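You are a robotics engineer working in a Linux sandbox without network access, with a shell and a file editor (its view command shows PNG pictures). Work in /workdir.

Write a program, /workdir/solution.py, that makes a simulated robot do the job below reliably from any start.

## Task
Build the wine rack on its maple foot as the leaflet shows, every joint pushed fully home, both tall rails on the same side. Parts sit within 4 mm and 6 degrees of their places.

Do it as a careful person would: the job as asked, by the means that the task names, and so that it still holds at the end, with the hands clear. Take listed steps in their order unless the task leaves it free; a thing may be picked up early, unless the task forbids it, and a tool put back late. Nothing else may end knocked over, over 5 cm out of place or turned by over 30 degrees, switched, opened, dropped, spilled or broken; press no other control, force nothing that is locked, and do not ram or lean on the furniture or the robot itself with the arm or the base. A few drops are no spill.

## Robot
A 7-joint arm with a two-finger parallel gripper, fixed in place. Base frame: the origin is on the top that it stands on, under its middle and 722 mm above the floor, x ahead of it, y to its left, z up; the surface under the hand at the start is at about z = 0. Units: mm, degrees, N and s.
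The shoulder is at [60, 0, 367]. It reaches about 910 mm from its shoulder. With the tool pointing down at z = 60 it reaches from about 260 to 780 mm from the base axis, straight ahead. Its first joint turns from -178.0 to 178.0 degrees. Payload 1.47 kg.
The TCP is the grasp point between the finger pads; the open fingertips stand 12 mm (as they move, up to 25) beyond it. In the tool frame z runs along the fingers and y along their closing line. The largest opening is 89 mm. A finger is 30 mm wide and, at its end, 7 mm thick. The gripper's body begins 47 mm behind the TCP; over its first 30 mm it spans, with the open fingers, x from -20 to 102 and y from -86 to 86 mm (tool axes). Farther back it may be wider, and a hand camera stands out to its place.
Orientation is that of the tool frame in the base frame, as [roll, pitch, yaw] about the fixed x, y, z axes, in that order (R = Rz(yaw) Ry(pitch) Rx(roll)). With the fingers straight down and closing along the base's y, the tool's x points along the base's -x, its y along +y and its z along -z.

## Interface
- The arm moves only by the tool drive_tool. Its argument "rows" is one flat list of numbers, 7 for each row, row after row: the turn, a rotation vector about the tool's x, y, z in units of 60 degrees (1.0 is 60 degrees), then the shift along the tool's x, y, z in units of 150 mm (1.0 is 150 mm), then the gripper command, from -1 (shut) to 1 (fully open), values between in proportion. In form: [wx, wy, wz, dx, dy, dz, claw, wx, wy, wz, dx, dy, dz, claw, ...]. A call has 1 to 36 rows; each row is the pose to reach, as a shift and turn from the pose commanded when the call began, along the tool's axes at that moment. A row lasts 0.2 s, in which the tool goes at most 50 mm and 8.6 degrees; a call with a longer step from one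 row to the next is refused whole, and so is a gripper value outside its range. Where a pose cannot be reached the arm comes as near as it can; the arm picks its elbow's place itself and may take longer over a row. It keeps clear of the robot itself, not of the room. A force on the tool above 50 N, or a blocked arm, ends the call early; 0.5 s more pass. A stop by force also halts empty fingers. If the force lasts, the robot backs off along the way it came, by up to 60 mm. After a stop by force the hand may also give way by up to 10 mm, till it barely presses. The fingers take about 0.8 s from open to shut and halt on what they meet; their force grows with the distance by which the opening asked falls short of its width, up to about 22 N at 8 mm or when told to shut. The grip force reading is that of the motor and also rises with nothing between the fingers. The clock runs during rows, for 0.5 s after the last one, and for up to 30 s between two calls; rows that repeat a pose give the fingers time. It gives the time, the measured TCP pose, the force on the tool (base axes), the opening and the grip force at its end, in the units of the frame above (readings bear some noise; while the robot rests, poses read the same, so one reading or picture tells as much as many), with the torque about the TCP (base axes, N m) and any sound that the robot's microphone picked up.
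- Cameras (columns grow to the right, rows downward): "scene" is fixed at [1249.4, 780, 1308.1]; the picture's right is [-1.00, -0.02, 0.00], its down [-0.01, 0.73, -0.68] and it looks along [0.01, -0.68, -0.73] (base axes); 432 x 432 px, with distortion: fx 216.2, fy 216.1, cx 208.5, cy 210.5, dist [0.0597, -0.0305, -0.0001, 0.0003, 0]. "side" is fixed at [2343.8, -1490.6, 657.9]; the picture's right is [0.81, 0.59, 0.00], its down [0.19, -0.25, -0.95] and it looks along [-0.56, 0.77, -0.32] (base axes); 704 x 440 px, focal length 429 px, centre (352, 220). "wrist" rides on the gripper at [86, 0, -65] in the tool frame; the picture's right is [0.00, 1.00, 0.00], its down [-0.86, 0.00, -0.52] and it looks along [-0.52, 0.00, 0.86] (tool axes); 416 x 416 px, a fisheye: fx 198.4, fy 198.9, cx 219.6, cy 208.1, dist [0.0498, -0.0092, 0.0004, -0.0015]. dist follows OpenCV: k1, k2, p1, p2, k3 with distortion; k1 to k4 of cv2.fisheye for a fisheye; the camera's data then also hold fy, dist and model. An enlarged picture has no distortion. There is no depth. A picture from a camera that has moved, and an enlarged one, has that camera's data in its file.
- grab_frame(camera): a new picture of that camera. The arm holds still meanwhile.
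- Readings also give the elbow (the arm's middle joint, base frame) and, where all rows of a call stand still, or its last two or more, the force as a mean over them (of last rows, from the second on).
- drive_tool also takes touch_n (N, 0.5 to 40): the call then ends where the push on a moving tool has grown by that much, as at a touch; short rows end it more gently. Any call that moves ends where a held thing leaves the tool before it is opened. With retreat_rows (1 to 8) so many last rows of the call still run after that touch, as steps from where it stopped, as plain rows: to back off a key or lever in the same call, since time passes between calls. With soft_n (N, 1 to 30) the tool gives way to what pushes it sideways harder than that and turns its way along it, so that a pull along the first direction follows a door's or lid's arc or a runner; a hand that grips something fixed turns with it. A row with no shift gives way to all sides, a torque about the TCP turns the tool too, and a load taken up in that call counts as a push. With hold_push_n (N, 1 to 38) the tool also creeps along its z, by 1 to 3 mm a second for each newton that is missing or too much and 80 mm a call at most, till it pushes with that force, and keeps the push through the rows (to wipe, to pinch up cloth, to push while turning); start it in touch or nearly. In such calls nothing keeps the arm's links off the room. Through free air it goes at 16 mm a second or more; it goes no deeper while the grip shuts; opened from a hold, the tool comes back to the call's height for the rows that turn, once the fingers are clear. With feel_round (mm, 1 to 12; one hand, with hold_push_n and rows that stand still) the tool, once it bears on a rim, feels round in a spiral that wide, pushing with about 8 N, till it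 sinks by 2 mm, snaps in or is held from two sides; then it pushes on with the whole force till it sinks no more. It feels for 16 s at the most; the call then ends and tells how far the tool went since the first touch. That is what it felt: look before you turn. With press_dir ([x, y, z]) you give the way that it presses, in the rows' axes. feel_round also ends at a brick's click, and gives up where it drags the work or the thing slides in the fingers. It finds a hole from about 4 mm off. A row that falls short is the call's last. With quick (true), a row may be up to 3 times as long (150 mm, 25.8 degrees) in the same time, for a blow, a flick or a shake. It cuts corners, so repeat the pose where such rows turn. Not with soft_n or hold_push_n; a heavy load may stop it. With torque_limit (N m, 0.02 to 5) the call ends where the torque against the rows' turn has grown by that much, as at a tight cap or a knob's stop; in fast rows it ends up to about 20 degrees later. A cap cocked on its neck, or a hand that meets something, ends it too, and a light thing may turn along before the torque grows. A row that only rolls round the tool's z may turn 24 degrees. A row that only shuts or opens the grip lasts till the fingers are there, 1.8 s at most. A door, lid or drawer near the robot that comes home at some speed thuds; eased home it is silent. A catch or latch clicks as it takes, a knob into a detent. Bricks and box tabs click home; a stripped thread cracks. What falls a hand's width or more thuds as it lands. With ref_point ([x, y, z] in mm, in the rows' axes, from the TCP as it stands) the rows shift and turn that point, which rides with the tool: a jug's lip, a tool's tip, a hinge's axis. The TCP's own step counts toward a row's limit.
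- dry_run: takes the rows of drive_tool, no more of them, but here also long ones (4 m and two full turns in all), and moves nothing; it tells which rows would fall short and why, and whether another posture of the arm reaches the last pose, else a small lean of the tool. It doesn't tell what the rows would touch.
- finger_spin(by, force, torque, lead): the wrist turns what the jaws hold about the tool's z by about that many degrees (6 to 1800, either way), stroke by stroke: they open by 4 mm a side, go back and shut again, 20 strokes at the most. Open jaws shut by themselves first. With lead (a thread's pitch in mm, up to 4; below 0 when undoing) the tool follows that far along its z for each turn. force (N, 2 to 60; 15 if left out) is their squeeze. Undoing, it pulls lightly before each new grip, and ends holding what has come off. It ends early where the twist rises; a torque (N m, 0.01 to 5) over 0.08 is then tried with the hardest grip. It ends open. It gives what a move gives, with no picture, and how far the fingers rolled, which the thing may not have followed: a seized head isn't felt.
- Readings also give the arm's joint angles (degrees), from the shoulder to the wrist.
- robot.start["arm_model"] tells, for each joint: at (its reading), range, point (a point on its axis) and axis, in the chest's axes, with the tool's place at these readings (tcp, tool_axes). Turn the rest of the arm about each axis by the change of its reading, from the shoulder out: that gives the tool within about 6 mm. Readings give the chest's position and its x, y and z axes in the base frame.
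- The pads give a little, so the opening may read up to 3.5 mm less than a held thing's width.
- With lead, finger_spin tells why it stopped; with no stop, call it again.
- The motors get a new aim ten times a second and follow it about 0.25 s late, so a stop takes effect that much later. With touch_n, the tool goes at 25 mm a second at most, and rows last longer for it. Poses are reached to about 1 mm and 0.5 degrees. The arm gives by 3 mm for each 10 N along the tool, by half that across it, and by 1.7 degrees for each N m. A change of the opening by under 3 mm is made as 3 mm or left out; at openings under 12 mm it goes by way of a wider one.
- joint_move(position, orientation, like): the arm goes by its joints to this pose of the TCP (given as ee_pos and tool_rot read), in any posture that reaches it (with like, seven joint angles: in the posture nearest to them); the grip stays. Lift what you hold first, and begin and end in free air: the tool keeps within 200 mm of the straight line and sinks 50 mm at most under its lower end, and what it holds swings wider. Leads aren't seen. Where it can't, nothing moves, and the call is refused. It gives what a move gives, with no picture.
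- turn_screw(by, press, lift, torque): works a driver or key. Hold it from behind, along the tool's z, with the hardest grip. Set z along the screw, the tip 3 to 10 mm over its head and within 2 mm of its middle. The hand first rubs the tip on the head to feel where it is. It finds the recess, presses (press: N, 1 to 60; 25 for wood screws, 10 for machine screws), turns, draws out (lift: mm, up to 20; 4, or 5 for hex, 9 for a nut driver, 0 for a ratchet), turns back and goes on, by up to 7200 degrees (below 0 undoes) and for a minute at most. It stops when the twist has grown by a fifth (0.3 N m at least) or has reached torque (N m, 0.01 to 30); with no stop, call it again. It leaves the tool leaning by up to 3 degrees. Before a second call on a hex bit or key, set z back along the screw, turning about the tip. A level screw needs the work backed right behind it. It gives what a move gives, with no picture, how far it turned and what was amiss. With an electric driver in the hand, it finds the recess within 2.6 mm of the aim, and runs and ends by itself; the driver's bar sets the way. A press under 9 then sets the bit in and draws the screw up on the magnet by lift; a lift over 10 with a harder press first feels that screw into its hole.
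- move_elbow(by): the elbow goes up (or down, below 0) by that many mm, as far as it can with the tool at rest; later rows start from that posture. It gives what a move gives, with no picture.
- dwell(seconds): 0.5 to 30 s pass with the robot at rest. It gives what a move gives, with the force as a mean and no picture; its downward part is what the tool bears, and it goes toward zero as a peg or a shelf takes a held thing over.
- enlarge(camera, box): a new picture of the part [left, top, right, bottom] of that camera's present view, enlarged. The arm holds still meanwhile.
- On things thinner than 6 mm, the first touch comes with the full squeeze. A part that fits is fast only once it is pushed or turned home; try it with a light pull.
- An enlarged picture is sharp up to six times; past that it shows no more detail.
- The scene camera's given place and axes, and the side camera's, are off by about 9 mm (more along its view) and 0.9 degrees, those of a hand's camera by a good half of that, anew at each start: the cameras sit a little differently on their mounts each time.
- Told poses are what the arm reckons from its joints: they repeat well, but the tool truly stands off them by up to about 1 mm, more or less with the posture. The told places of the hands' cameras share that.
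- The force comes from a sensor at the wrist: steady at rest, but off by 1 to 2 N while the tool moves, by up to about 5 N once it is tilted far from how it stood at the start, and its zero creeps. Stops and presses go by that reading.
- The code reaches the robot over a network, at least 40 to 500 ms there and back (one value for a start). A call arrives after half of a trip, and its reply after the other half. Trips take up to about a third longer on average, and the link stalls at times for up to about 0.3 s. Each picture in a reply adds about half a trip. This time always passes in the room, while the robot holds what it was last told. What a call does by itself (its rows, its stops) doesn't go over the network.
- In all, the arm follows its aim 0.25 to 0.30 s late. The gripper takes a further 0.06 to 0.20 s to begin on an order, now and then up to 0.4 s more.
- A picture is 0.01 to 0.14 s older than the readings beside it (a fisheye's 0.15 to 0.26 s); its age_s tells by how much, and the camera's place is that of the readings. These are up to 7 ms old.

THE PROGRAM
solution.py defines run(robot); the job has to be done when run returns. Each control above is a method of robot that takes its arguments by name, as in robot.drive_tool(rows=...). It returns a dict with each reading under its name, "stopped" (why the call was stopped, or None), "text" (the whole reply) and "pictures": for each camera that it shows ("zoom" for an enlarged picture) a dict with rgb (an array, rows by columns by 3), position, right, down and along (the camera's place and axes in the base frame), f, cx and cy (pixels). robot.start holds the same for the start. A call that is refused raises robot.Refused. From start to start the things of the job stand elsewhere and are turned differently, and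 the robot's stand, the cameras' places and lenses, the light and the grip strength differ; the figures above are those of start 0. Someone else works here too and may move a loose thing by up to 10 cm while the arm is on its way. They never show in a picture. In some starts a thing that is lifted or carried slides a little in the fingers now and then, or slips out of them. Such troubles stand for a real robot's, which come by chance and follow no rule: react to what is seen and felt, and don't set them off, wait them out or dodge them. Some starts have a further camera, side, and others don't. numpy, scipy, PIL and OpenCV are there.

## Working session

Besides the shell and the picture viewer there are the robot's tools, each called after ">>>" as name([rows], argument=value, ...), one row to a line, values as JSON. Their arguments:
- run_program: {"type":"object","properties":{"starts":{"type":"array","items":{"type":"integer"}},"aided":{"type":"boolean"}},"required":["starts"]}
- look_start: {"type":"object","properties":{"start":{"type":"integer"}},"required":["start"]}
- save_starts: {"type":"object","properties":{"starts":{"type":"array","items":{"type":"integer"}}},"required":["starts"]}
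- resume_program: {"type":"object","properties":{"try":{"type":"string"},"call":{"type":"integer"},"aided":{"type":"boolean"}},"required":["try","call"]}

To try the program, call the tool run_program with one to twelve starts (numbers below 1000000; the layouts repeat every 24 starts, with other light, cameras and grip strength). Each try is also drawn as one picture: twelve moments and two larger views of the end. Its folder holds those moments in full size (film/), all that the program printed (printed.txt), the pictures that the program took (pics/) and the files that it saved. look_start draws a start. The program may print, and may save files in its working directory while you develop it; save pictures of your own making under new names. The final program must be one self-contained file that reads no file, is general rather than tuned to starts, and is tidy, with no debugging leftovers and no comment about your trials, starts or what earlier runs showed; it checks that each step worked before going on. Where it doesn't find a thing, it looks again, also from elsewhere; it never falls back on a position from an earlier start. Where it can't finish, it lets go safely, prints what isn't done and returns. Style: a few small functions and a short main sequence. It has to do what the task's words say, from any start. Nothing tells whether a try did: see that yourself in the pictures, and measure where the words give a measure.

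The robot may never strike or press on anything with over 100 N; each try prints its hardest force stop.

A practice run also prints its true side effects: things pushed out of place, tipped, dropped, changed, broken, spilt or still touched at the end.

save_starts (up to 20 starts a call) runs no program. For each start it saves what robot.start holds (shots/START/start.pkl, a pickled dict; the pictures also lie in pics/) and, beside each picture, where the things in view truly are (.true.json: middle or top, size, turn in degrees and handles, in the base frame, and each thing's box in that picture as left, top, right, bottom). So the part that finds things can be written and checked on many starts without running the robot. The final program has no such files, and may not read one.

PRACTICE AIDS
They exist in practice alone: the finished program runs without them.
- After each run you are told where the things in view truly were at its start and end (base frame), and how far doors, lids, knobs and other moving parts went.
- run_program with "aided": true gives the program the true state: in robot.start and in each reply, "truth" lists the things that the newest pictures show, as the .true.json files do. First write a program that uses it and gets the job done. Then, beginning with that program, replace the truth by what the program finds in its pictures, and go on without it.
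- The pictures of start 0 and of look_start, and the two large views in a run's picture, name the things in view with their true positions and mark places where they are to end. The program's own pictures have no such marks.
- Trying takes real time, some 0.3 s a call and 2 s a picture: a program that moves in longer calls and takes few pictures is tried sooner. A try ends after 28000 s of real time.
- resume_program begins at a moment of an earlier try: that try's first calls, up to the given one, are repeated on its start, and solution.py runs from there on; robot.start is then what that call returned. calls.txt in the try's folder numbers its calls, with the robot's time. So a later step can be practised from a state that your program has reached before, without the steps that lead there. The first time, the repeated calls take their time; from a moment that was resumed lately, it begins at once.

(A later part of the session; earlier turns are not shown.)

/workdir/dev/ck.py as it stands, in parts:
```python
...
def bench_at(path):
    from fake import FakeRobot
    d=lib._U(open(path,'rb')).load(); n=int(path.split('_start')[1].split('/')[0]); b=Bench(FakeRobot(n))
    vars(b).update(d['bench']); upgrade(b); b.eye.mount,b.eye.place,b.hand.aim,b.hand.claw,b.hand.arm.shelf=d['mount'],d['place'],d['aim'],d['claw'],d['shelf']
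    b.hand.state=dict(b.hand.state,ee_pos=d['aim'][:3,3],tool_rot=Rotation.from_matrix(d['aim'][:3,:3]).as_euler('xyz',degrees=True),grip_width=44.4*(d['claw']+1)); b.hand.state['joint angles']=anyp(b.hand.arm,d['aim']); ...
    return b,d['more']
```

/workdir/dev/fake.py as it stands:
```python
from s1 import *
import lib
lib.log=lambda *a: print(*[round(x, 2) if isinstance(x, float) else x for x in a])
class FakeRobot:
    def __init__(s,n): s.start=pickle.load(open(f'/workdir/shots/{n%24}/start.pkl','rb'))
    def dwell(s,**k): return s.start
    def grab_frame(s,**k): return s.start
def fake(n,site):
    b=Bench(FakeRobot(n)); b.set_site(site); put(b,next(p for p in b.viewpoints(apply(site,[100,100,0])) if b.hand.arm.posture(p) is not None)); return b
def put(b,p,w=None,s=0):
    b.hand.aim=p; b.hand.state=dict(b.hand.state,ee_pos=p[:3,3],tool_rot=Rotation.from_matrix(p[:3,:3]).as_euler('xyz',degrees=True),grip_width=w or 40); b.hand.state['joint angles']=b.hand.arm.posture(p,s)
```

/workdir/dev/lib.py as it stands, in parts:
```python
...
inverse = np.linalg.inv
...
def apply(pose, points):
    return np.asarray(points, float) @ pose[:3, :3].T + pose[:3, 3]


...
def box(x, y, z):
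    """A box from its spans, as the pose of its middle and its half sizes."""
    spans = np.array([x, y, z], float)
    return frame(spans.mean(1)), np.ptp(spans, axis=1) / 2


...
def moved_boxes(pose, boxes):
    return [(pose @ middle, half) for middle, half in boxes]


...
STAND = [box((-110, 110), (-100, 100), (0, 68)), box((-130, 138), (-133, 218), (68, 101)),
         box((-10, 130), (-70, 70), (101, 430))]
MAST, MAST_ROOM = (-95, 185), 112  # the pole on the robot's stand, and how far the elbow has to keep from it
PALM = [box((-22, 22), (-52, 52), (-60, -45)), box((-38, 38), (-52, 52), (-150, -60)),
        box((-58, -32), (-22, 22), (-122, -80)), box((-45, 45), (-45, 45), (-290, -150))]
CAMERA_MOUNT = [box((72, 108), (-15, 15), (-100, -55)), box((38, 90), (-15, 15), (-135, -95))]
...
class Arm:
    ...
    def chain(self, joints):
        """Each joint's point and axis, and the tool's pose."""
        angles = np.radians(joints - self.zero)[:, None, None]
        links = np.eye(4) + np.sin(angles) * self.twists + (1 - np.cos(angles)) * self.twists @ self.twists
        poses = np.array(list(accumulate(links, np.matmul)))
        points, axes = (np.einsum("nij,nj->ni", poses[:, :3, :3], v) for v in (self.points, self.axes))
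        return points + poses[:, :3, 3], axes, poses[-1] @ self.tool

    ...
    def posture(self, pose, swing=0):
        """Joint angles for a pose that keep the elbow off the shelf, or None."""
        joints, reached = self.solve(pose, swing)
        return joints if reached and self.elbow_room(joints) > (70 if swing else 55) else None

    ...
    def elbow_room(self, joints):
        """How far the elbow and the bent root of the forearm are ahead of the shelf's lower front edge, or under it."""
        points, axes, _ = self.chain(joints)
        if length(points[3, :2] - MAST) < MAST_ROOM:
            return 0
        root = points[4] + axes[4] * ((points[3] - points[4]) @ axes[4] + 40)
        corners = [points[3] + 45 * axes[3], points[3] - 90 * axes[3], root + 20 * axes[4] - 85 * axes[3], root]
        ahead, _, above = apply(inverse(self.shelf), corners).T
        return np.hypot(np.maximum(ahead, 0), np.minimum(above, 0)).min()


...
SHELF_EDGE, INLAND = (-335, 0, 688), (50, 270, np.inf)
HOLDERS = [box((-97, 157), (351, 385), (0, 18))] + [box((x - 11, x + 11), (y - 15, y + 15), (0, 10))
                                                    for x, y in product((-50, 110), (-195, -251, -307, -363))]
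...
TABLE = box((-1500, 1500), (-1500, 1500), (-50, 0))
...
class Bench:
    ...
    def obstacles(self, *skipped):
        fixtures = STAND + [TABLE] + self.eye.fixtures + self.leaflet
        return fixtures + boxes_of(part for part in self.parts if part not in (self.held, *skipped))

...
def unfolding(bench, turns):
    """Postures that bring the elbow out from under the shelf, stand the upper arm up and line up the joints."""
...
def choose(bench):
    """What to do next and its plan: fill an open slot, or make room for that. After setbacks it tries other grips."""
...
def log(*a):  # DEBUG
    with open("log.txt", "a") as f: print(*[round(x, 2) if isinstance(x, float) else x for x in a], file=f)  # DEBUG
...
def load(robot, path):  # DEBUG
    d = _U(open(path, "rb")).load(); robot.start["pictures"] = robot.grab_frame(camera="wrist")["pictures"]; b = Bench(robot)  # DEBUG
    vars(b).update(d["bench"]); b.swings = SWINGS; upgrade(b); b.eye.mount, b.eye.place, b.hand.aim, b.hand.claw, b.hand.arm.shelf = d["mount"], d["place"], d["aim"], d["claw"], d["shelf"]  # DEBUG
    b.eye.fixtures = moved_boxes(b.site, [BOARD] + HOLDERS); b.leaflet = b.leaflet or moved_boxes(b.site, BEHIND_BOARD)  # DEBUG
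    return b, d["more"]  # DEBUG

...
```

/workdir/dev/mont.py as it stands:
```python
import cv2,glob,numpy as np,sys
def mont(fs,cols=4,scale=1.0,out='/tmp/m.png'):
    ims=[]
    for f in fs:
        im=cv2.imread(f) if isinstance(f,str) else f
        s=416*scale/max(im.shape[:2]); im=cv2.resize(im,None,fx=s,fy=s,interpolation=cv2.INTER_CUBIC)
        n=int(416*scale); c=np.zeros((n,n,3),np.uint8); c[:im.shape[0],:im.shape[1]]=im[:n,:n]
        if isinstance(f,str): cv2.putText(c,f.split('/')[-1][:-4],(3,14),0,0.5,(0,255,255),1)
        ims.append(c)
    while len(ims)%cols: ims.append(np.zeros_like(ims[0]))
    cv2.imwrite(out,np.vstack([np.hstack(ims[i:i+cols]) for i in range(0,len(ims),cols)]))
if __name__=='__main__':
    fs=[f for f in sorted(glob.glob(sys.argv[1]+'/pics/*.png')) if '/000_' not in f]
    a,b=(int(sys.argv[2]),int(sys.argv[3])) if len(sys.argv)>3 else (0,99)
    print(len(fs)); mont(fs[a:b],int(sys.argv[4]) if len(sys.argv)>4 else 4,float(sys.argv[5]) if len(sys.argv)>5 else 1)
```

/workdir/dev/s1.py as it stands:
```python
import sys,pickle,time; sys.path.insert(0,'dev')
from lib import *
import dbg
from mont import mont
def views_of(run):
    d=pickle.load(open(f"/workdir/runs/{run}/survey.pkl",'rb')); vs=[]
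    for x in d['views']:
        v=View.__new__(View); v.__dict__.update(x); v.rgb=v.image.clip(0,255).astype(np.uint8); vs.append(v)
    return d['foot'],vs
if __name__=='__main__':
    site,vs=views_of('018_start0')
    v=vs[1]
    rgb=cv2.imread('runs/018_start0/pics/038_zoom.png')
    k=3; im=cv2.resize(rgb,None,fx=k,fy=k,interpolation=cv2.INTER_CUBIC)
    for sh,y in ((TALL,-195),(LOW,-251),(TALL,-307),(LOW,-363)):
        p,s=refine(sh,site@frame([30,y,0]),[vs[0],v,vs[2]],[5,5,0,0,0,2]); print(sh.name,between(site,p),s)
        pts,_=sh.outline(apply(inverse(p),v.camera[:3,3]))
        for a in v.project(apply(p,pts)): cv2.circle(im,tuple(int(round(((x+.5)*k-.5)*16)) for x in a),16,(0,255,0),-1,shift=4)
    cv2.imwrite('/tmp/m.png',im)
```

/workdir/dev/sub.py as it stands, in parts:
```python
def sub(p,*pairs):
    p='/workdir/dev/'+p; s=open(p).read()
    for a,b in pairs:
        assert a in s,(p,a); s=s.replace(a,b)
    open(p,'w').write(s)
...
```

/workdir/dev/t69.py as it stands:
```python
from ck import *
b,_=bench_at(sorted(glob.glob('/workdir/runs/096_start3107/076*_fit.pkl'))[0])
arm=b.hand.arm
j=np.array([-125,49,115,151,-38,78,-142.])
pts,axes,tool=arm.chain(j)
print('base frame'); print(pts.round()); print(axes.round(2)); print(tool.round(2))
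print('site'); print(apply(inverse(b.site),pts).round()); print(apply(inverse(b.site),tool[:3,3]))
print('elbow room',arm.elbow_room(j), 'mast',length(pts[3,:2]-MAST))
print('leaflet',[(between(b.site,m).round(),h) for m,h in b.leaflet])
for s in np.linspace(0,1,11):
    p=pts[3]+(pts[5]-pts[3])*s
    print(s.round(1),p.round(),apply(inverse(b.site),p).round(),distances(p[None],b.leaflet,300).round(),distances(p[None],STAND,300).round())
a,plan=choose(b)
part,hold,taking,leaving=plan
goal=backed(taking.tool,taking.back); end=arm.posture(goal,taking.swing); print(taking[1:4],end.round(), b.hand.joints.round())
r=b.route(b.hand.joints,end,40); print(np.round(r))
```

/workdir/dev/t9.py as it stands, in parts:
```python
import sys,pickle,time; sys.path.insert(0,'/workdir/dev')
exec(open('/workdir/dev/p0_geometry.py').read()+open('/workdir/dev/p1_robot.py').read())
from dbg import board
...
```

View /tmp/a.png

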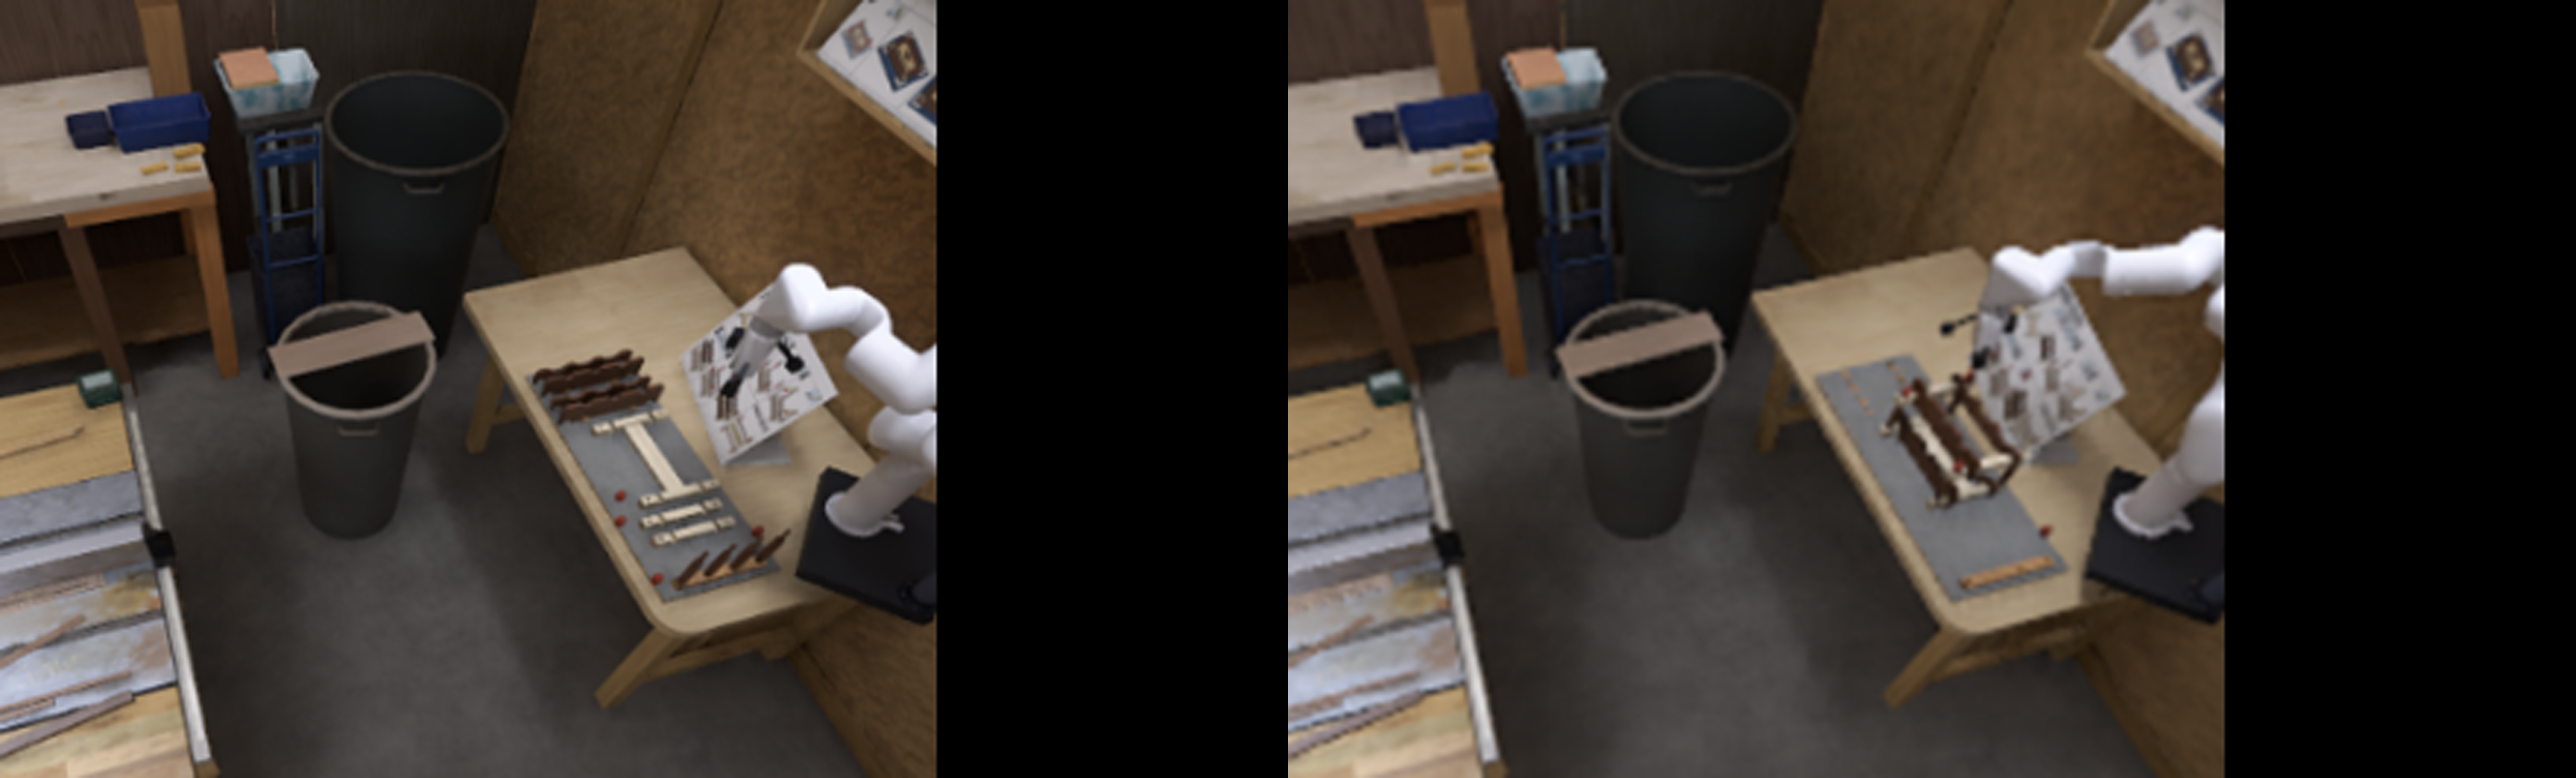

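```bash
cd /workdir/dev; cat ../runs/096_start3107/pics/000_side.json; echo; cat > t70.py <<'E'
from ck import *
import json
b,_=bench_at(sorted(glob.glob('/workdir/runs/096_start3107/076*_fit.pkl'))[0])
run='/workdir/runs/096_start3107/pics/'
ims=[]
for cam in ('scene','side'):
    d=json.load(open(run+f'000_{cam}.json')); im=cv2.imread(run+f'000_{cam}.png'); k=2 if cam=='side' else 2
    im=cv2.resize(im,None,fx=k,fy=k,interpolation=cv2.INTER_CUBIC)
    R=np.array([d['right'],d['down'],d['along']]); K=np.array([[d['f'],0,d['cx']],[0,d.get('fy',d['f']),d['cy']],[0,0,1]])
    def pr(p):
        q=(apply(b.site,p)-d['position'])@R.T
        return cv2.projectPoints(q.reshape(-1,3),np.zeros(3),np.zeros(3),K,np.array(d.get('dist',[0]*5),float))[0].reshape(-1,2)*k
    for x,c in ((-500,(0,0,255)),(-550,(0,255,0)),(-600,(255,0,0))):
        for z in (-734,-12):
            for a in pr(np.array([[x,y,z] for y in range(-1500,1000,60)],float)): cv2.circle(im,tuple(int(v) for v in a),1,c,-1)
    for a in pr(np.array([[-335,y,688] for y in range(-1000,1000,40)],float)): cv2.circle(im,tuple(int(v) for v in a),1,(0,255,255),-1)
    ims.append(im)
h=max(i.shape[0] for i in ims)
cv2.imwrite('/tmp/a.png',np.hstack([np.pad(i,((0,h-i.shape[0]),(0,0),(0,0))) for i in ims]))
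E
python -W ignore t70.py
```

```text
{"position": [1786.6, -858.4, 628.9], "right": [0.8124, 0.5831, 0.0], "down": [0.1932, -0.2692, -0.9435], "along": [-0.5501, 0.7665, -0.3313], "f": 403.5, "cx": 352.0, "cy": 220.0, "age_s": 0.091}
```

View /tmp/a.png

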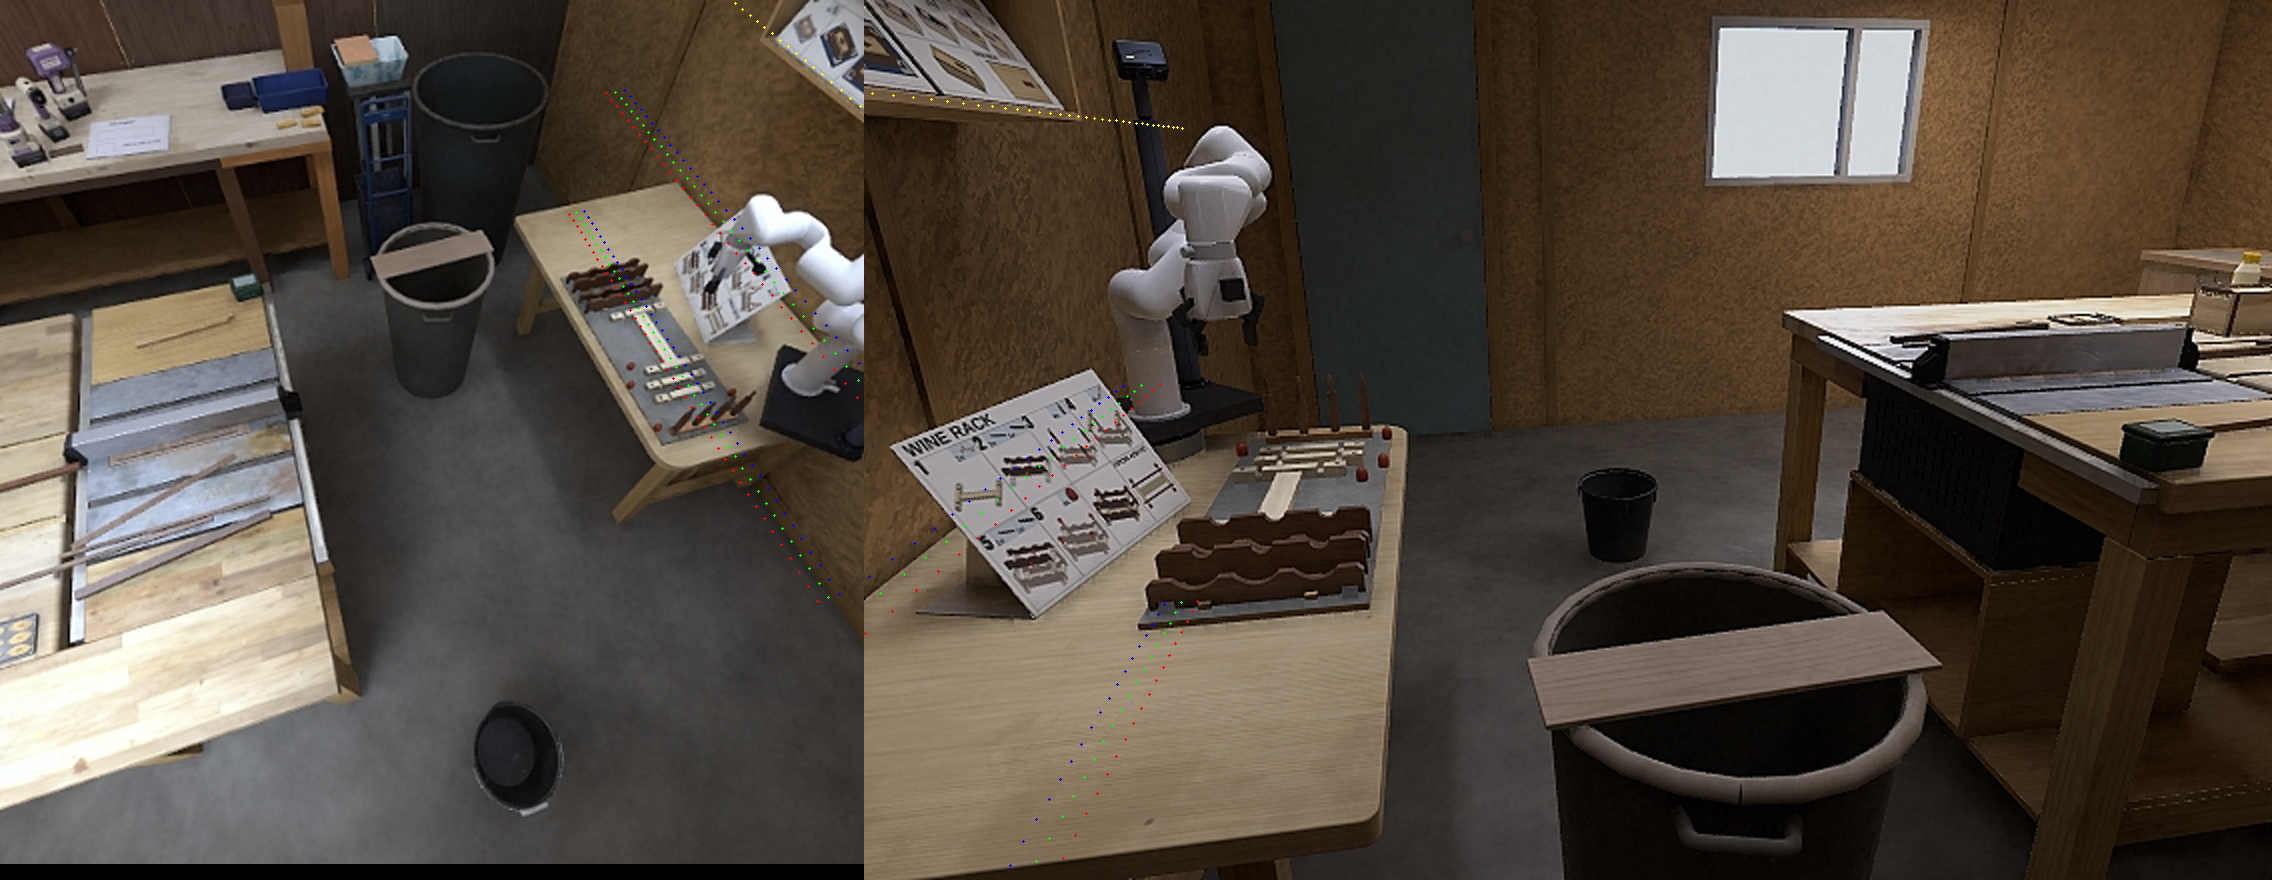

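```bash
cd /workdir/dev; export OMP_NUM_THREADS=1 OPENBLAS_NUM_THREADS=1; cat > t71.py <<'E'
from ck import *
import re
b,_=bench_at(sorted(glob.glob('/workdir/runs/096_start3107/076*_fit.pkl'))[0])
arm=b.hand.arm
def corners(j):
    points,axes,_=arm.chain(j)
    root = points[4] + axes[4] * ((points[3] - points[4]) @ axes[4] + 40)
    return apply(inverse(b.site),[points[3] + 45 * axes[3], points[3] - 90 * axes[3], root + 20 * axes[4] - 85 * axes[3], root])
rows=[]
for l in open('/workdir/runs/096_start3107/log.txt'):
    if l.startswith('NOTE'):
        j=np.array([float(x) for x in re.search(r'\[(.*?)\]',l).group(1).split()]); c=corners(j); rows.append((c[:,0].min(),l.split()[1],j,c[:,0].round(),c[:,2].round()))
for r in sorted(rows,key=lambda r:r[0])[:14]: print(*r[1:])
import pickle
from fake import FakeRobot
for n in range(24):
    fs=glob.glob(f'/workdir/runs/0[89]*_start3*/0*_fit.pkl'); f=next(f for f in sorted(fs) if int(f.split('_start')[1].split('/')[0])%24==n)
    b,_=bench_at(f); arm=b.hand.arm; j=np.array(FakeRobot(n).start['joint angles'])
    b.hand.state=dict(b.hand.state); b.hand.state['joint angles']=j
    path=[j,*unfolding(b,(0, 15, -15, 30, -30, 45, 60, 75))]
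    print(n,apply(inverse(b.site),arm.shoulder).round(),corners(j)[:,0].round(),min(corners(q)[:,0].min() for a,c in zip(path,path[1:]) for q in np.linspace(a,c,8)).round())
E
python -W ignore t71.py
```

```text
793.1 [-125.   49.  115.  151.  -38.   78. -142.] [-478. -547. -491. -465.] [595. 502. 527. 593.]
794.4 [-125.   49.  115.  151.  -38.   79. -142.] [-478. -547. -491. -465.] [595. 502. 527. 593.]
920.6 [-101.   50.  115.  149.  -56.   80.  156.] [-442. -475. -395. -393.] [592. 498. 525. 592.]
921.9 [-101.   50.  115.  149.  -56.   80.  156.] [-442. -475. -395. -393.] [592. 498. 525. 592.]
925.2 [-100.   48.  110.  150.  -58.   77.  156.] [-431. -474. -394. -385.] [596. 502. 521. 589.]
879.6 [ -92.   45.   86.  168.  -61.   48. -109.] [-398. -474. -392. -357.] [591. 496. 465. 539.]
880.8 [ -92.   45.   86.  168.  -61.   48. -109.] [-398. -474. -392. -357.] [591. 496. 465. 539.]
882.3 [ -91.   44.   84.  168.  -62.   47. -109.] [-392. -471. -390. -353.] [593. 500. 466. 539.]
929.2 [-98.  47. 106. 151. -60.  74. 158.] [-422. -470. -389. -376.] [597. 502. 515. 585.]
930.5 [-98.  46. 106. 151. -60.  73. 157.] [-419. -468. -387. -373.] [600. 507. 519. 588.]
931.6 [-98.  46. 107. 152. -60.  73. 158.] [-419. -467. -384. -371.] [601. 508. 520. 589.]
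933.6 [-98.  46. 107. 152. -60.  73. 158.] [-419. -467. -384. -371.] [601. 508. 520. 589.]
935.1 [-99.  48. 117. 147. -53.  81. 156.] [-432. -460. -379. -379.] [599. 509. 540. 604.]
936.4 [-99.  48. 117. 147. -53.  81. 156.] [-432. -460. -379. -379.] [599. 509. 540. 604.]
0 [-285.  390.  355.] [-150. -278. -271. -186.] -278.0
1 [-304.  347.  355.] [ -67. -155.  -97.  -41.] -254.0
2 [-287.  389.  355.] [-251. -327. -248. -214.] -331.0
3 [-304.  346.  355.] [-370. -393. -318. -323.] -393.0
4 [-284.  389.  355.] [-262. -226. -136. -174.] -262.0
5 [-303.  248.  355.] [-233. -252. -166. -172.] -252.0
6 [-305.  346.  355.] [-384. -379. -292. -313.] -384.0
7 [-304.  348.  355.] [-310. -288. -198. -228.] -344.0
8 [-284.  390.  355.] [-157. -285. -270. -186.] -285.0
9 [-285.  390.  355.] [-123. -243. -223. -143.] -254.0
10 [-285.  390.  355.] [-199. -260. -176. -152.] -260.0
11 [-303.  348.  355.] [-233. -254. -167. -172.] -254.0
12 [-286.  339.  355.] [-232. -317. -243. -202.] -317.0
13 [-286.  390.  355.] [-267. -232. -143. -181.] -267.0
14 [-287.  389.  355.] [-208. -328. -279. -210.] -328.0
15 [-303.  349.  355.] [-280. -278. -184. -200.] -280.0
16 [-286.  391.  355.] [-186. -317. -310. -224.] -317.0
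17 [-286.  388.  355.] [-195. -326. -300. -219.] -326.0
18 [-284.  390.  355.] [-270. -244. -152. -184.] -270.0
19 [-286.  340.  355.] [-178. -236. -146. -122.] -236.0
20 [-286.  389.  355.] [-210. -315. -252. -195.] -315.0
21 [-287.  389.  355.] [-189. -295. -231. -171.] -295.0
22 [-285.  389.  355.] [-198. -331. -318. -233.] -331.0
23 [-285.  339.  355.] [-190. -247. -157. -134.] -247.0
```

```bash
cd /workdir/dev; export OMP_NUM_THREADS=1 OPENBLAS_NUM_THREADS=1; cp lib.py /tmp/lib_before.py; grep -n "def distances" -A32 p0_geometry.py; python - <<'E'
from sub import sub
sub('p1_robot.py',
('''MAST, MAST_ROOM = (-95, 185), 112  # the pole on the robot's stand, and how far the elbow has to keep from it
''','''MAST, MAST_ROOM = (-95, 185), 112  # the pole on the robot's stand, and how far the elbow has to keep from it
RECESS = 215  # how far behind the shelf's edge the elbow would meet the wall
'''),
('''        """How far the elbow and the bent root of the forearm are ahead of the shelf's lower front edge, or under it."""''',
'''        """How far the elbow and the bent root of the forearm are from the shelf and from the wall under it."""'''),
('''        return np.hypot(np.maximum(ahead, 0), np.minimum(above, 0)).min()''',
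'''        return min(np.hypot(np.maximum(ahead, 0), np.minimum(above, 0)).min(), ahead.min() + RECESS)'''),
('keep the elbow off the shelf, or None','leave the elbow room, or None'))
sub('p4_bench.py',
('''HOLDERS = [box(''','''WALL = [box((-900, -590), (-1500, 1500), (0, 1500)), box((-590, SHELF_EDGE[0]), (-1500, 1500), (SHELF_EDGE[2], 1500))]
HOLDERS = [box('''),
('fixtures = STAND + [TABLE] + self.eye.fixtures + self.leaflet','fixtures = STAND + [TABLE] + moved_boxes(self.site, WALL) + self.eye.fixtures + self.leaflet'))
E
cd ..; dev/mk.sh dev/e6.py; cd dev; python -W ignore t69.py | tail -6; cat t68.py
```

```text
119:def distances(points, boxes, most):
120-    """How far each point is from the boxes, up to a most that is of interest."""
121-    squares = np.full(len(points), most ** 2)
122-    for middle, half in nearby(boxes, points, most):
123-        gaps = np.maximum(np.abs((points - middle[:3, 3]) @ middle[:3, :3]) - half, 0)
124-        squares = np.minimum(squares, np.einsum("ij,ij->i", gaps, gaps))
125-    return np.sqrt(squares)
126-
127-
128-def clear(points, boxes, margin):
129-    return distances(points, boxes, margin + 0.1).min() >= margin
130-
131-
132-def hidden(eye, points, boxes):
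133-    """Which of the points have a box between them and the eye."""
134-    behind, sights = np.zeros(len(points), bool), (points - eye).T
135-    for middle, half in nearby(boxes, np.vstack([eye, points]), 0):
136-        origin, rates = (eye - middle[:3, 3]) @ middle[:3, :3], 1 / (middle[:3, :3].T @ sights + 1e-9)
137-        through, either_side = -origin[:, None] * rates, half[:, None] * np.abs(rates)
138-        behind |= np.maximum((through - either_side).max(0), 0) < np.minimum((through + either_side).min(0), 0.995)
139-    return behind
140-
141-
1.0 [ 305. -103.  479.] [-205.  103.  467.] [220.] [184.]
(40, 55, 42) [ -92.   44.   86.  168.  -61.   48. -109.] [-18.  23.  -0. 100.  -6.  66. -30.]
[[ -19.   25.   -0.   84.   -5.  100.  -35.]
 [ -70.   47.  101.  112.  -29.  103. -120.]
 [ -79.   45.   92.  145.  -36.   74. -116.]
 [ -92.   44.   86.  168.  -61.   48. -109.]]
from ck import *
import fake
lib.log=lambda *a: None
done=set()
for run in sorted(glob.glob('/workdir/runs/0[89][0-9]_start*'))[::-1]:
    n=int(run.split('start')[1])%24
    if n in done or n%2!=int(sys.argv[1]) or int(run.split('/')[-1][:3]) not in (87,88,89,90,93): continue
    ts=[l.split()[-1] for l in open(run+'/log.txt') if l.startswith('===== low') or l.startswith('===== tall')]
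    if len(ts)!=4: continue
    done.add(n)
    for t in ts[2:]:
        f=min(glob.glob(run+'/*_fit.pkl'),key=lambda f:abs(float(f.split('/')[-1].split('_')[0])-float(t)))
        b,_=bench_at(f); t0=time.time()
        action,(part,hold,taking,leaving)=choose(b)
        print(n,action.__name__,part.shape.name,between(frame(roll=180), inverse(part.pose) @ taking.tool).round(),round(hold.grip[2,3]-part.shape.height),taking[1:4],leaving[1:4],apply(inverse(b.site),(leaving.tool@inverse(hold.grip))[:3,3]).round(),round(time.time()-t0),flush=True)
```

```bash
cd /workdir/dev; export OMP_NUM_THREADS=1 OPENBLAS_NUM_THREADS=1; cat > t72.py <<'E'
from ck import *
lib.log=lambda *a: None
k=0
for run in sorted(glob.glob('/workdir/runs/0[789][0-9]_start*'))[::-1]:
    try: L=[l for l in open(run+'/log.txt') if l.startswith(('=====','-----')) and 'drag' not in l]
    except OSError: continue
    for l in L:
        w=l.split()
        if w[-2]=='0' and w[-5]=='0': continue
        k+=1
        if k%2!=int(sys.argv[1]): continue
        f=min(glob.glob(run+'/*_fit.pkl'),key=lambda f:abs(float(f.split('/')[-1].split('_')[0])-float(w[-1])))
        try: b,_=bench_at(f)
        except Exception as e: print('skip',f,repr(e)[:40]); continue
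        t0=time.time()
        try:
            action,plan=choose(b); part,hold,taking,leaving=plan
            print(run[-13:],w[0],w[1],w[-7:-1],'->',action.__name__,part.shape.name,*( (taking[1:4],leaving[1:4]) if action is not drag else ()),round(time.time()-t0),flush=True)
        except Trouble as e: print(run[-13:],w[0],w[1],w[-7:-1],'-> TROUBLE',e,flush=True)
E
(timeout 550 python -W ignore t72.py 0 > /tmp/r0.txt 2>&1 &); timeout 550 python -W ignore t72.py 1 > /tmp/r1.txt 2>&1; sleep 5; cat /tmp/r0.txt /tmp/r1.txt
```

```text
096_start3107 ===== finial ['40', '55', '42', '28', '55', '42'] -> assemble finial (40, 55, 42) (28, 55, 42) 11
096_start3105 ===== finial ['40', '55', '-42', '30', '55', '-28'] -> assemble finial (40, 55, -42) (30, 55, -28) 5
096_start3102 ===== finial ['40', '35', '42', '40', '55', '42'] -> assemble finial (40, 55, 0) (28, 55, -42) 8
096_start3099 ===== finial ['34', '55', '0', '28', '55', '-42'] -> assemble finial (34, 55, 0) (28, 55, -42) 9
096_start3097 ===== finial ['30', '55', '0', '28', '55', '-42'] -> assemble finial (30, 55, 0) (28, 55, -42) 8
095_start3094 ----- tall ['28', '55', '0', '28', '55', '-28'] -> assemble tall rail (28, 55, 0) (28, 55, 0) 1
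095_start3089 ----- tall ['28', '55', '0', '28', '55', '-28'] -> assemble tall rail (28, 55, 0) (28, 55, 0) 2
095_start3088 ----- tall ['28', '55', '0', '28', '55', '-28'] -> assemble tall rail (28, 55, 0) (28, 55, 0) 1
095_start3085 ----- tall ['28', '55', '0', '28', '55', '-28'] -> assemble tall rail (28, 55, 0) (28, 55, 0) 1
095_start3083 ===== finial ['40', '35', '42', '28', '55', '42'] -> assemble finial (40, 35, 42) (28, 55, 42) 11
095_start3079 ===== finial ['40', '55', '42', '28', '55', '42'] -> assemble finial (40, 55, -28) (28, 55, 42) 17
095_start3068 ----- tall ['28', '55', '0', '28', '55', '-28'] -> assemble tall rail (28, 55, 0) (28, 55, 0) 1
093_start3076 ===== finial ['40', '55', '-28', '28', '55', '-28'] -> assemble finial (40, 55, -28) (28, 55, -28) 7
093_start3074 ===== finial ['40', '35', '0', '30', '55', '-28'] -> assemble finial (40, 35, 0) (30, 55, -28) 6
093_start3070 ----- finial ['37', '55', '-28', '35', '55', '28'] -> park finial (37, 55, -28) (35, 55, 28) 6
093_start3067 ===== finial ['40', '55', '0', '28', '55', '-42'] -> assemble finial (40, 55, 0) (28, 55, -42) 7
093_start3057 ===== finial ['40', '55', '-42', '30', '55', '-28'] -> assemble finial (40, 55, -42) (30, 55, -28) 5
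090_start3065 ===== finial ['40', '55', '-42', '28', '55', '-28'] -> assemble finial (40, 55, -42) (28, 55, -28) 8
090_start3063 ===== finial ['40', '55', '42', '40', '55', '42'] -> assemble finial (40, 55, -28) (28, 55, -42) 7
090_start3061 ----- finial ['47', '55', '42', '47', '55', '28'] -> park finial (47, 55, 42) (47, 55, 28) 4
090_start3059 ===== finial ['40', '55', '0', '30', '55', '-28'] -> assemble finial (40, 35, 42) (28, 55, 42) 11
090_start3055 ===== finial ['40', '55', '-28', '30', '55', '-28'] -> assemble finial (40, 55, -28) (28, 55, 42) 17
089_start3052 ===== finial ['40', '55', '-28', '28', '55', '-28'] -> assemble finial (40, 55, -28) (28, 55, -28) 7
089_start3050 ===== finial ['28', '35', '0', '30', '55', '-28'] -> assemble finial (28, 35, 0) (30, 55, -28) 5
089_start3046 ----- finial ['41', '55', '-28', '37', '55', '28'] -> park finial (41, 55, -28) (37, 55, 28) 8
088_start3043 ===== finial ['40', '55', '0', '28', '55', '-42'] -> assemble finial (40, 55, 0) (28, 55, -42) 7
088_start3039 ===== finial ['34', '55', '42', '28', '55', '42'] -> assemble finial (34, 55, 42) (28, 55, 42) 6
088_start3035 ===== finial ['40', '55', '0', '30', '55', '-28'] -> assemble finial (40, 35, 42) (28, 55, 42) 7
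087_start3031 ===== finial ['40', '55', '-28', '30', '55', '-28'] -> assemble finial (40, 55, -28) (28, 55, 42) 14
087_start3027 ===== finial ['34', '55', '42', '40', '55', '42'] -> assemble finial (34, 55, 0) (28, 55, -42) 6
087_start3025 ===== finial ['30', '55', '0', '28', '55', '-42'] -> assemble finial (30, 55, 0) (28, 55, -42) 6
087_start3022 ===== finial ['40', '55', '-42', '28', '55', '-42'] -> assemble finial (40, 55, -42) (28, 55, -42) 8
087_start3006 ===== finial ['40', '35', '42', '40', '55', '42'] -> assemble finial (40, 55, 0) (28, 55, -42) 7
085_start3020 ----- finial ['47', '55', '-42', '47', '55', '-28'] -> park finial (47, 55, -42) (47, 55, -28) 3
085_start3013 ===== runner ['30', '55', '28', '40', '55', '-28'] -> assemble runner (30, 55, 28) (40, 55, -28) 3
085_start3011 ===== finial ['40', '55', '0', '30', '55', '-28'] -> assemble finial (40, 35, 42) (28, 55, 42) 10
085_start3003 ===== finial ['34', '55', '42', '40', '55', '42'] -> assemble finial (34, 55, 0) (28, 55, -42) 7
080_start3008 ===== finial ['28', '55', '-28', '30', '55', '-28'] -> assemble finial (28, 55, -28) (30, 55, -28) 4
080_start3002 ===== finial ['30', '55', '28', '34', '55', '-42'] -> assemble finial (30, 55, 28) (34, 55, -42) 15
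076_start2404 ===== finial ['40', '55', '-28', '28', '55', '-28'] -> assemble finial (40, 55, -28) (28, 55, -28) 6
075_start2422 ===== finial ['40', '55', '42', '28', '55', '-42'] -> assemble finial (40, 55, -42) (28, 55, -42) 10
075_start2411 ===== finial ['40', '55', '0', '30', '55', '-28'] -> assemble finial (40, 35, 42) (28, 55, 42) 11
075_start2406 ===== finial ['40', '55', '0', '28', '55', '-42'] -> assemble finial (40, 55, 0) (28, 55, -42) 9
075_start2401 ===== finial ['28', '55', '0', '28', '55', '-42'] -> assemble finial (28, 55, 0) (28, 55, -42) 9
096_start3108 ===== finial ['40', '55', '-42', '30', '55', '-28'] -> assemble finial (40, 55, -42) (30, 55, -28) 7
096_start3107 ===== finial ['40', '55', '42', '28', '55', '42'] -> assemble finial (40, 55, 42) (28, 55, 42) 8
096_start3103 ===== finial ['40', '55', '42', '28', '55', '42'] -> assemble finial (40, 55, -28) (28, 55, 42) 18
096_start3100 ===== finial ['40', '55', '-28', '28', '55', '-28'] -> assemble finial (40, 55, -28) (28, 55, -28) 6
096_start3098 ===== finial ['40', '35', '0', '30', '55', '-28'] -> assemble finial (40, 35, 0) (30, 55, -28) 5
095_start3094 ----- finial ['40', '55', '-28', '34', '55', '28'] -> park finial (40, 55, -28) (34, 55, 28) 7
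095_start3094 ===== finial ['40', '55', '42', '28', '55', '-42'] -> assemble finial (40, 55, -42) (28, 55, -42) 10
095_start3089 ===== finial ['40', '55', '-28', '28', '55', '-28'] -> assemble finial (40, 55, -28) (28, 55, -28) 7
095_start3086 ----- tall ['28', '55', '0', '28', '55', '-28'] -> assemble tall rail (28, 55, 0) (28, 55, 0) 1
095_start3085 ----- finial ['47', '55', '42', '47', '55', '28'] -> park finial (47, 55, 42) (47, 55, 28) 4
095_start3082 ----- tall ['28', '55', '0', '28', '55', '-28'] -> assemble tall rail (28, 55, 0) (28, 55, 0) 1
095_start3078 ===== finial ['40', '35', '42', '40', '55', '42'] -> assemble finial (40, 55, 0) (28, 55, -42) 10
095_start3068 ----- finial ['43', '55', '42', '43', '55', '-28'] -> park finial (43, 55, 42) (43, 55, -28) 7
093_start3075 ===== finial ['34', '55', '0', '28', '55', '-42'] -> assemble finial (34, 55, 0) (28, 55, -42) 9
093_start3073 ===== finial ['30', '55', '0', '28', '55', '-42'] -> assemble finial (30, 55, 0) (28, 55, -42) 8
093_start3070 ===== finial ['40', '55', '-28', '30', '55', '-28'] -> assemble finial (40, 55, -42) (28, 55, -42) 10
093_start3067 ===== finial ['40', '55', '0', '28', '55', '-42'] -> assemble finial (40, 55, 0) (28, 55, -42) 7
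090_start3066 ===== finial ['40', '55', '-28', '40', '55', '0'] -> assemble finial (40, 55, -28) (40, 55, 0) 2
090_start3063 ===== finial ['28', '55', '42', '28', '55', '42'] -> assemble finial (28, 55, 42) (28, 55, 42) 8
090_start3063 ===== finial ['40', '55', '-28', '28', '55', '-42'] -> assemble finial (40, 55, -28) (28, 55, 42) 9
090_start3060 ===== finial ['40', '55', '-42', '30', '55', '-28'] -> assemble finial (40, 55, -42) (30, 55, -28) 7
090_start3056 ===== finial ['28', '55', '-28', '30', '55', '-28'] -> assemble finial (28, 55, -28) (30, 55, -28) 4
089_start3054 ===== finial ['40', '55', '0', '28', '55', '-42'] -> assemble finial (40, 55, 0) (28, 55, -42) 8
089_start3051 ===== finial ['34', '55', '42', '40', '55', '42'] -> assemble finial (34, 55, 0) (28, 55, -42) 8
089_start3049 ===== finial ['30', '55', '0', '28', '55', '-42'] -> assemble finial (30, 55, 0) (28, 55, -42) 8
089_start3044 ----- finial ['43', '55', '-42', '43', '55', '-28'] -> park finial (43, 55, -42) (43, 55, -28) 2
088_start3041 ===== finial ['40', '55', '-42', '28', '55', '-28'] -> assemble finial (40, 55, -42) (28, 55, -28) 6
088_start3036 ===== finial ['40', '55', '-42', '30', '55', '-28'] -> assemble finial (40, 55, -42) (30, 55, -28) 7
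088_start3030 ===== finial ['40', '35', '42', '40', '55', '42'] -> assemble finial (40, 55, 0) (28, 55, -42) 8
087_start3028 ===== finial ['40', '55', '-28', '28', '55', '-28'] -> assemble finial (40, 55, -28) (28, 55, -28) 6
087_start3026 ===== finial ['28', '35', '0', '30', '55', '-28'] -> assemble finial (28, 35, 0) (30, 55, -28) 5
087_start3022 ----- finial ['40', '55', '-28', '34', '55', '28'] -> park finial (40, 55, -28) (34, 55, 28) 6
087_start3013 ----- finial ['46', '55', '-42', '46', '55', '28'] -> park finial (46, 55, -42) (46, 55, 28) 3
086_start3009 ===== finial ['40', '55', '-42', '30', '55', '-28'] -> assemble finial (40, 55, -42) (30, 55, -28) 3
085_start3017 ===== finial ['40', '55', '-28', '28', '55', '-28'] -> assemble finial (40, 55, -28) (28, 55, -28) 5
085_start3012 ===== finial ['40', '55', '-42', '30', '55', '-28'] -> assemble finial (40, 55, -42) (30, 55, -28) 7
085_start3004 ===== finial ['40', '55', '-28', '28', '55', '-28'] -> assemble finial (40, 55, -28) (28, 55, -28) 5
080_start3019 ===== finial ['40', '55', '0', '28', '55', '-42'] -> assemble finial (40, 55, 0) (28, 55, -42) 6
080_start3007 ===== finial ['40', '55', '-28', '30', '55', '-28'] -> assemble finial (40, 55, -28) (28, 55, 42) 14
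080_start3001 ===== finial ['30', '55', '0', '28', '55', '-42'] -> assemble finial (30, 55, 0) (28, 55, -42) 7
075_start2422 ----- finial ['40', '55', '-28', '36', '55', '0'] -> park finial (40, 55, -28) (34, 55, 28) 7
075_start2412 ===== finial ['40', '55', '-42', '30', '55', '-28'] -> assemble finial (40, 55, -42) (30, 55, -28) 7
075_start2409 ===== finial ['40', '55', '-42', '30', '55', '-28'] -> assemble finial (40, 55, -42) (30, 55, -28) 4
075_start2403 ===== finial ['40', '55', '0', '28', '55', '-42'] -> assemble finial (40, 55, 0) (28, 55, -42) 8
070_start2417 ===== finial ['40', '55', '-28', '28', '55', '-28'] -> assemble finial (40, 55, -28) (28, 55, -28) 7
070_start2407 ===== finial ['40', '55', '-28', '30', '55', '-28'] -> assemble finial (40, 55, -28) (28, 55, 42) 20
```

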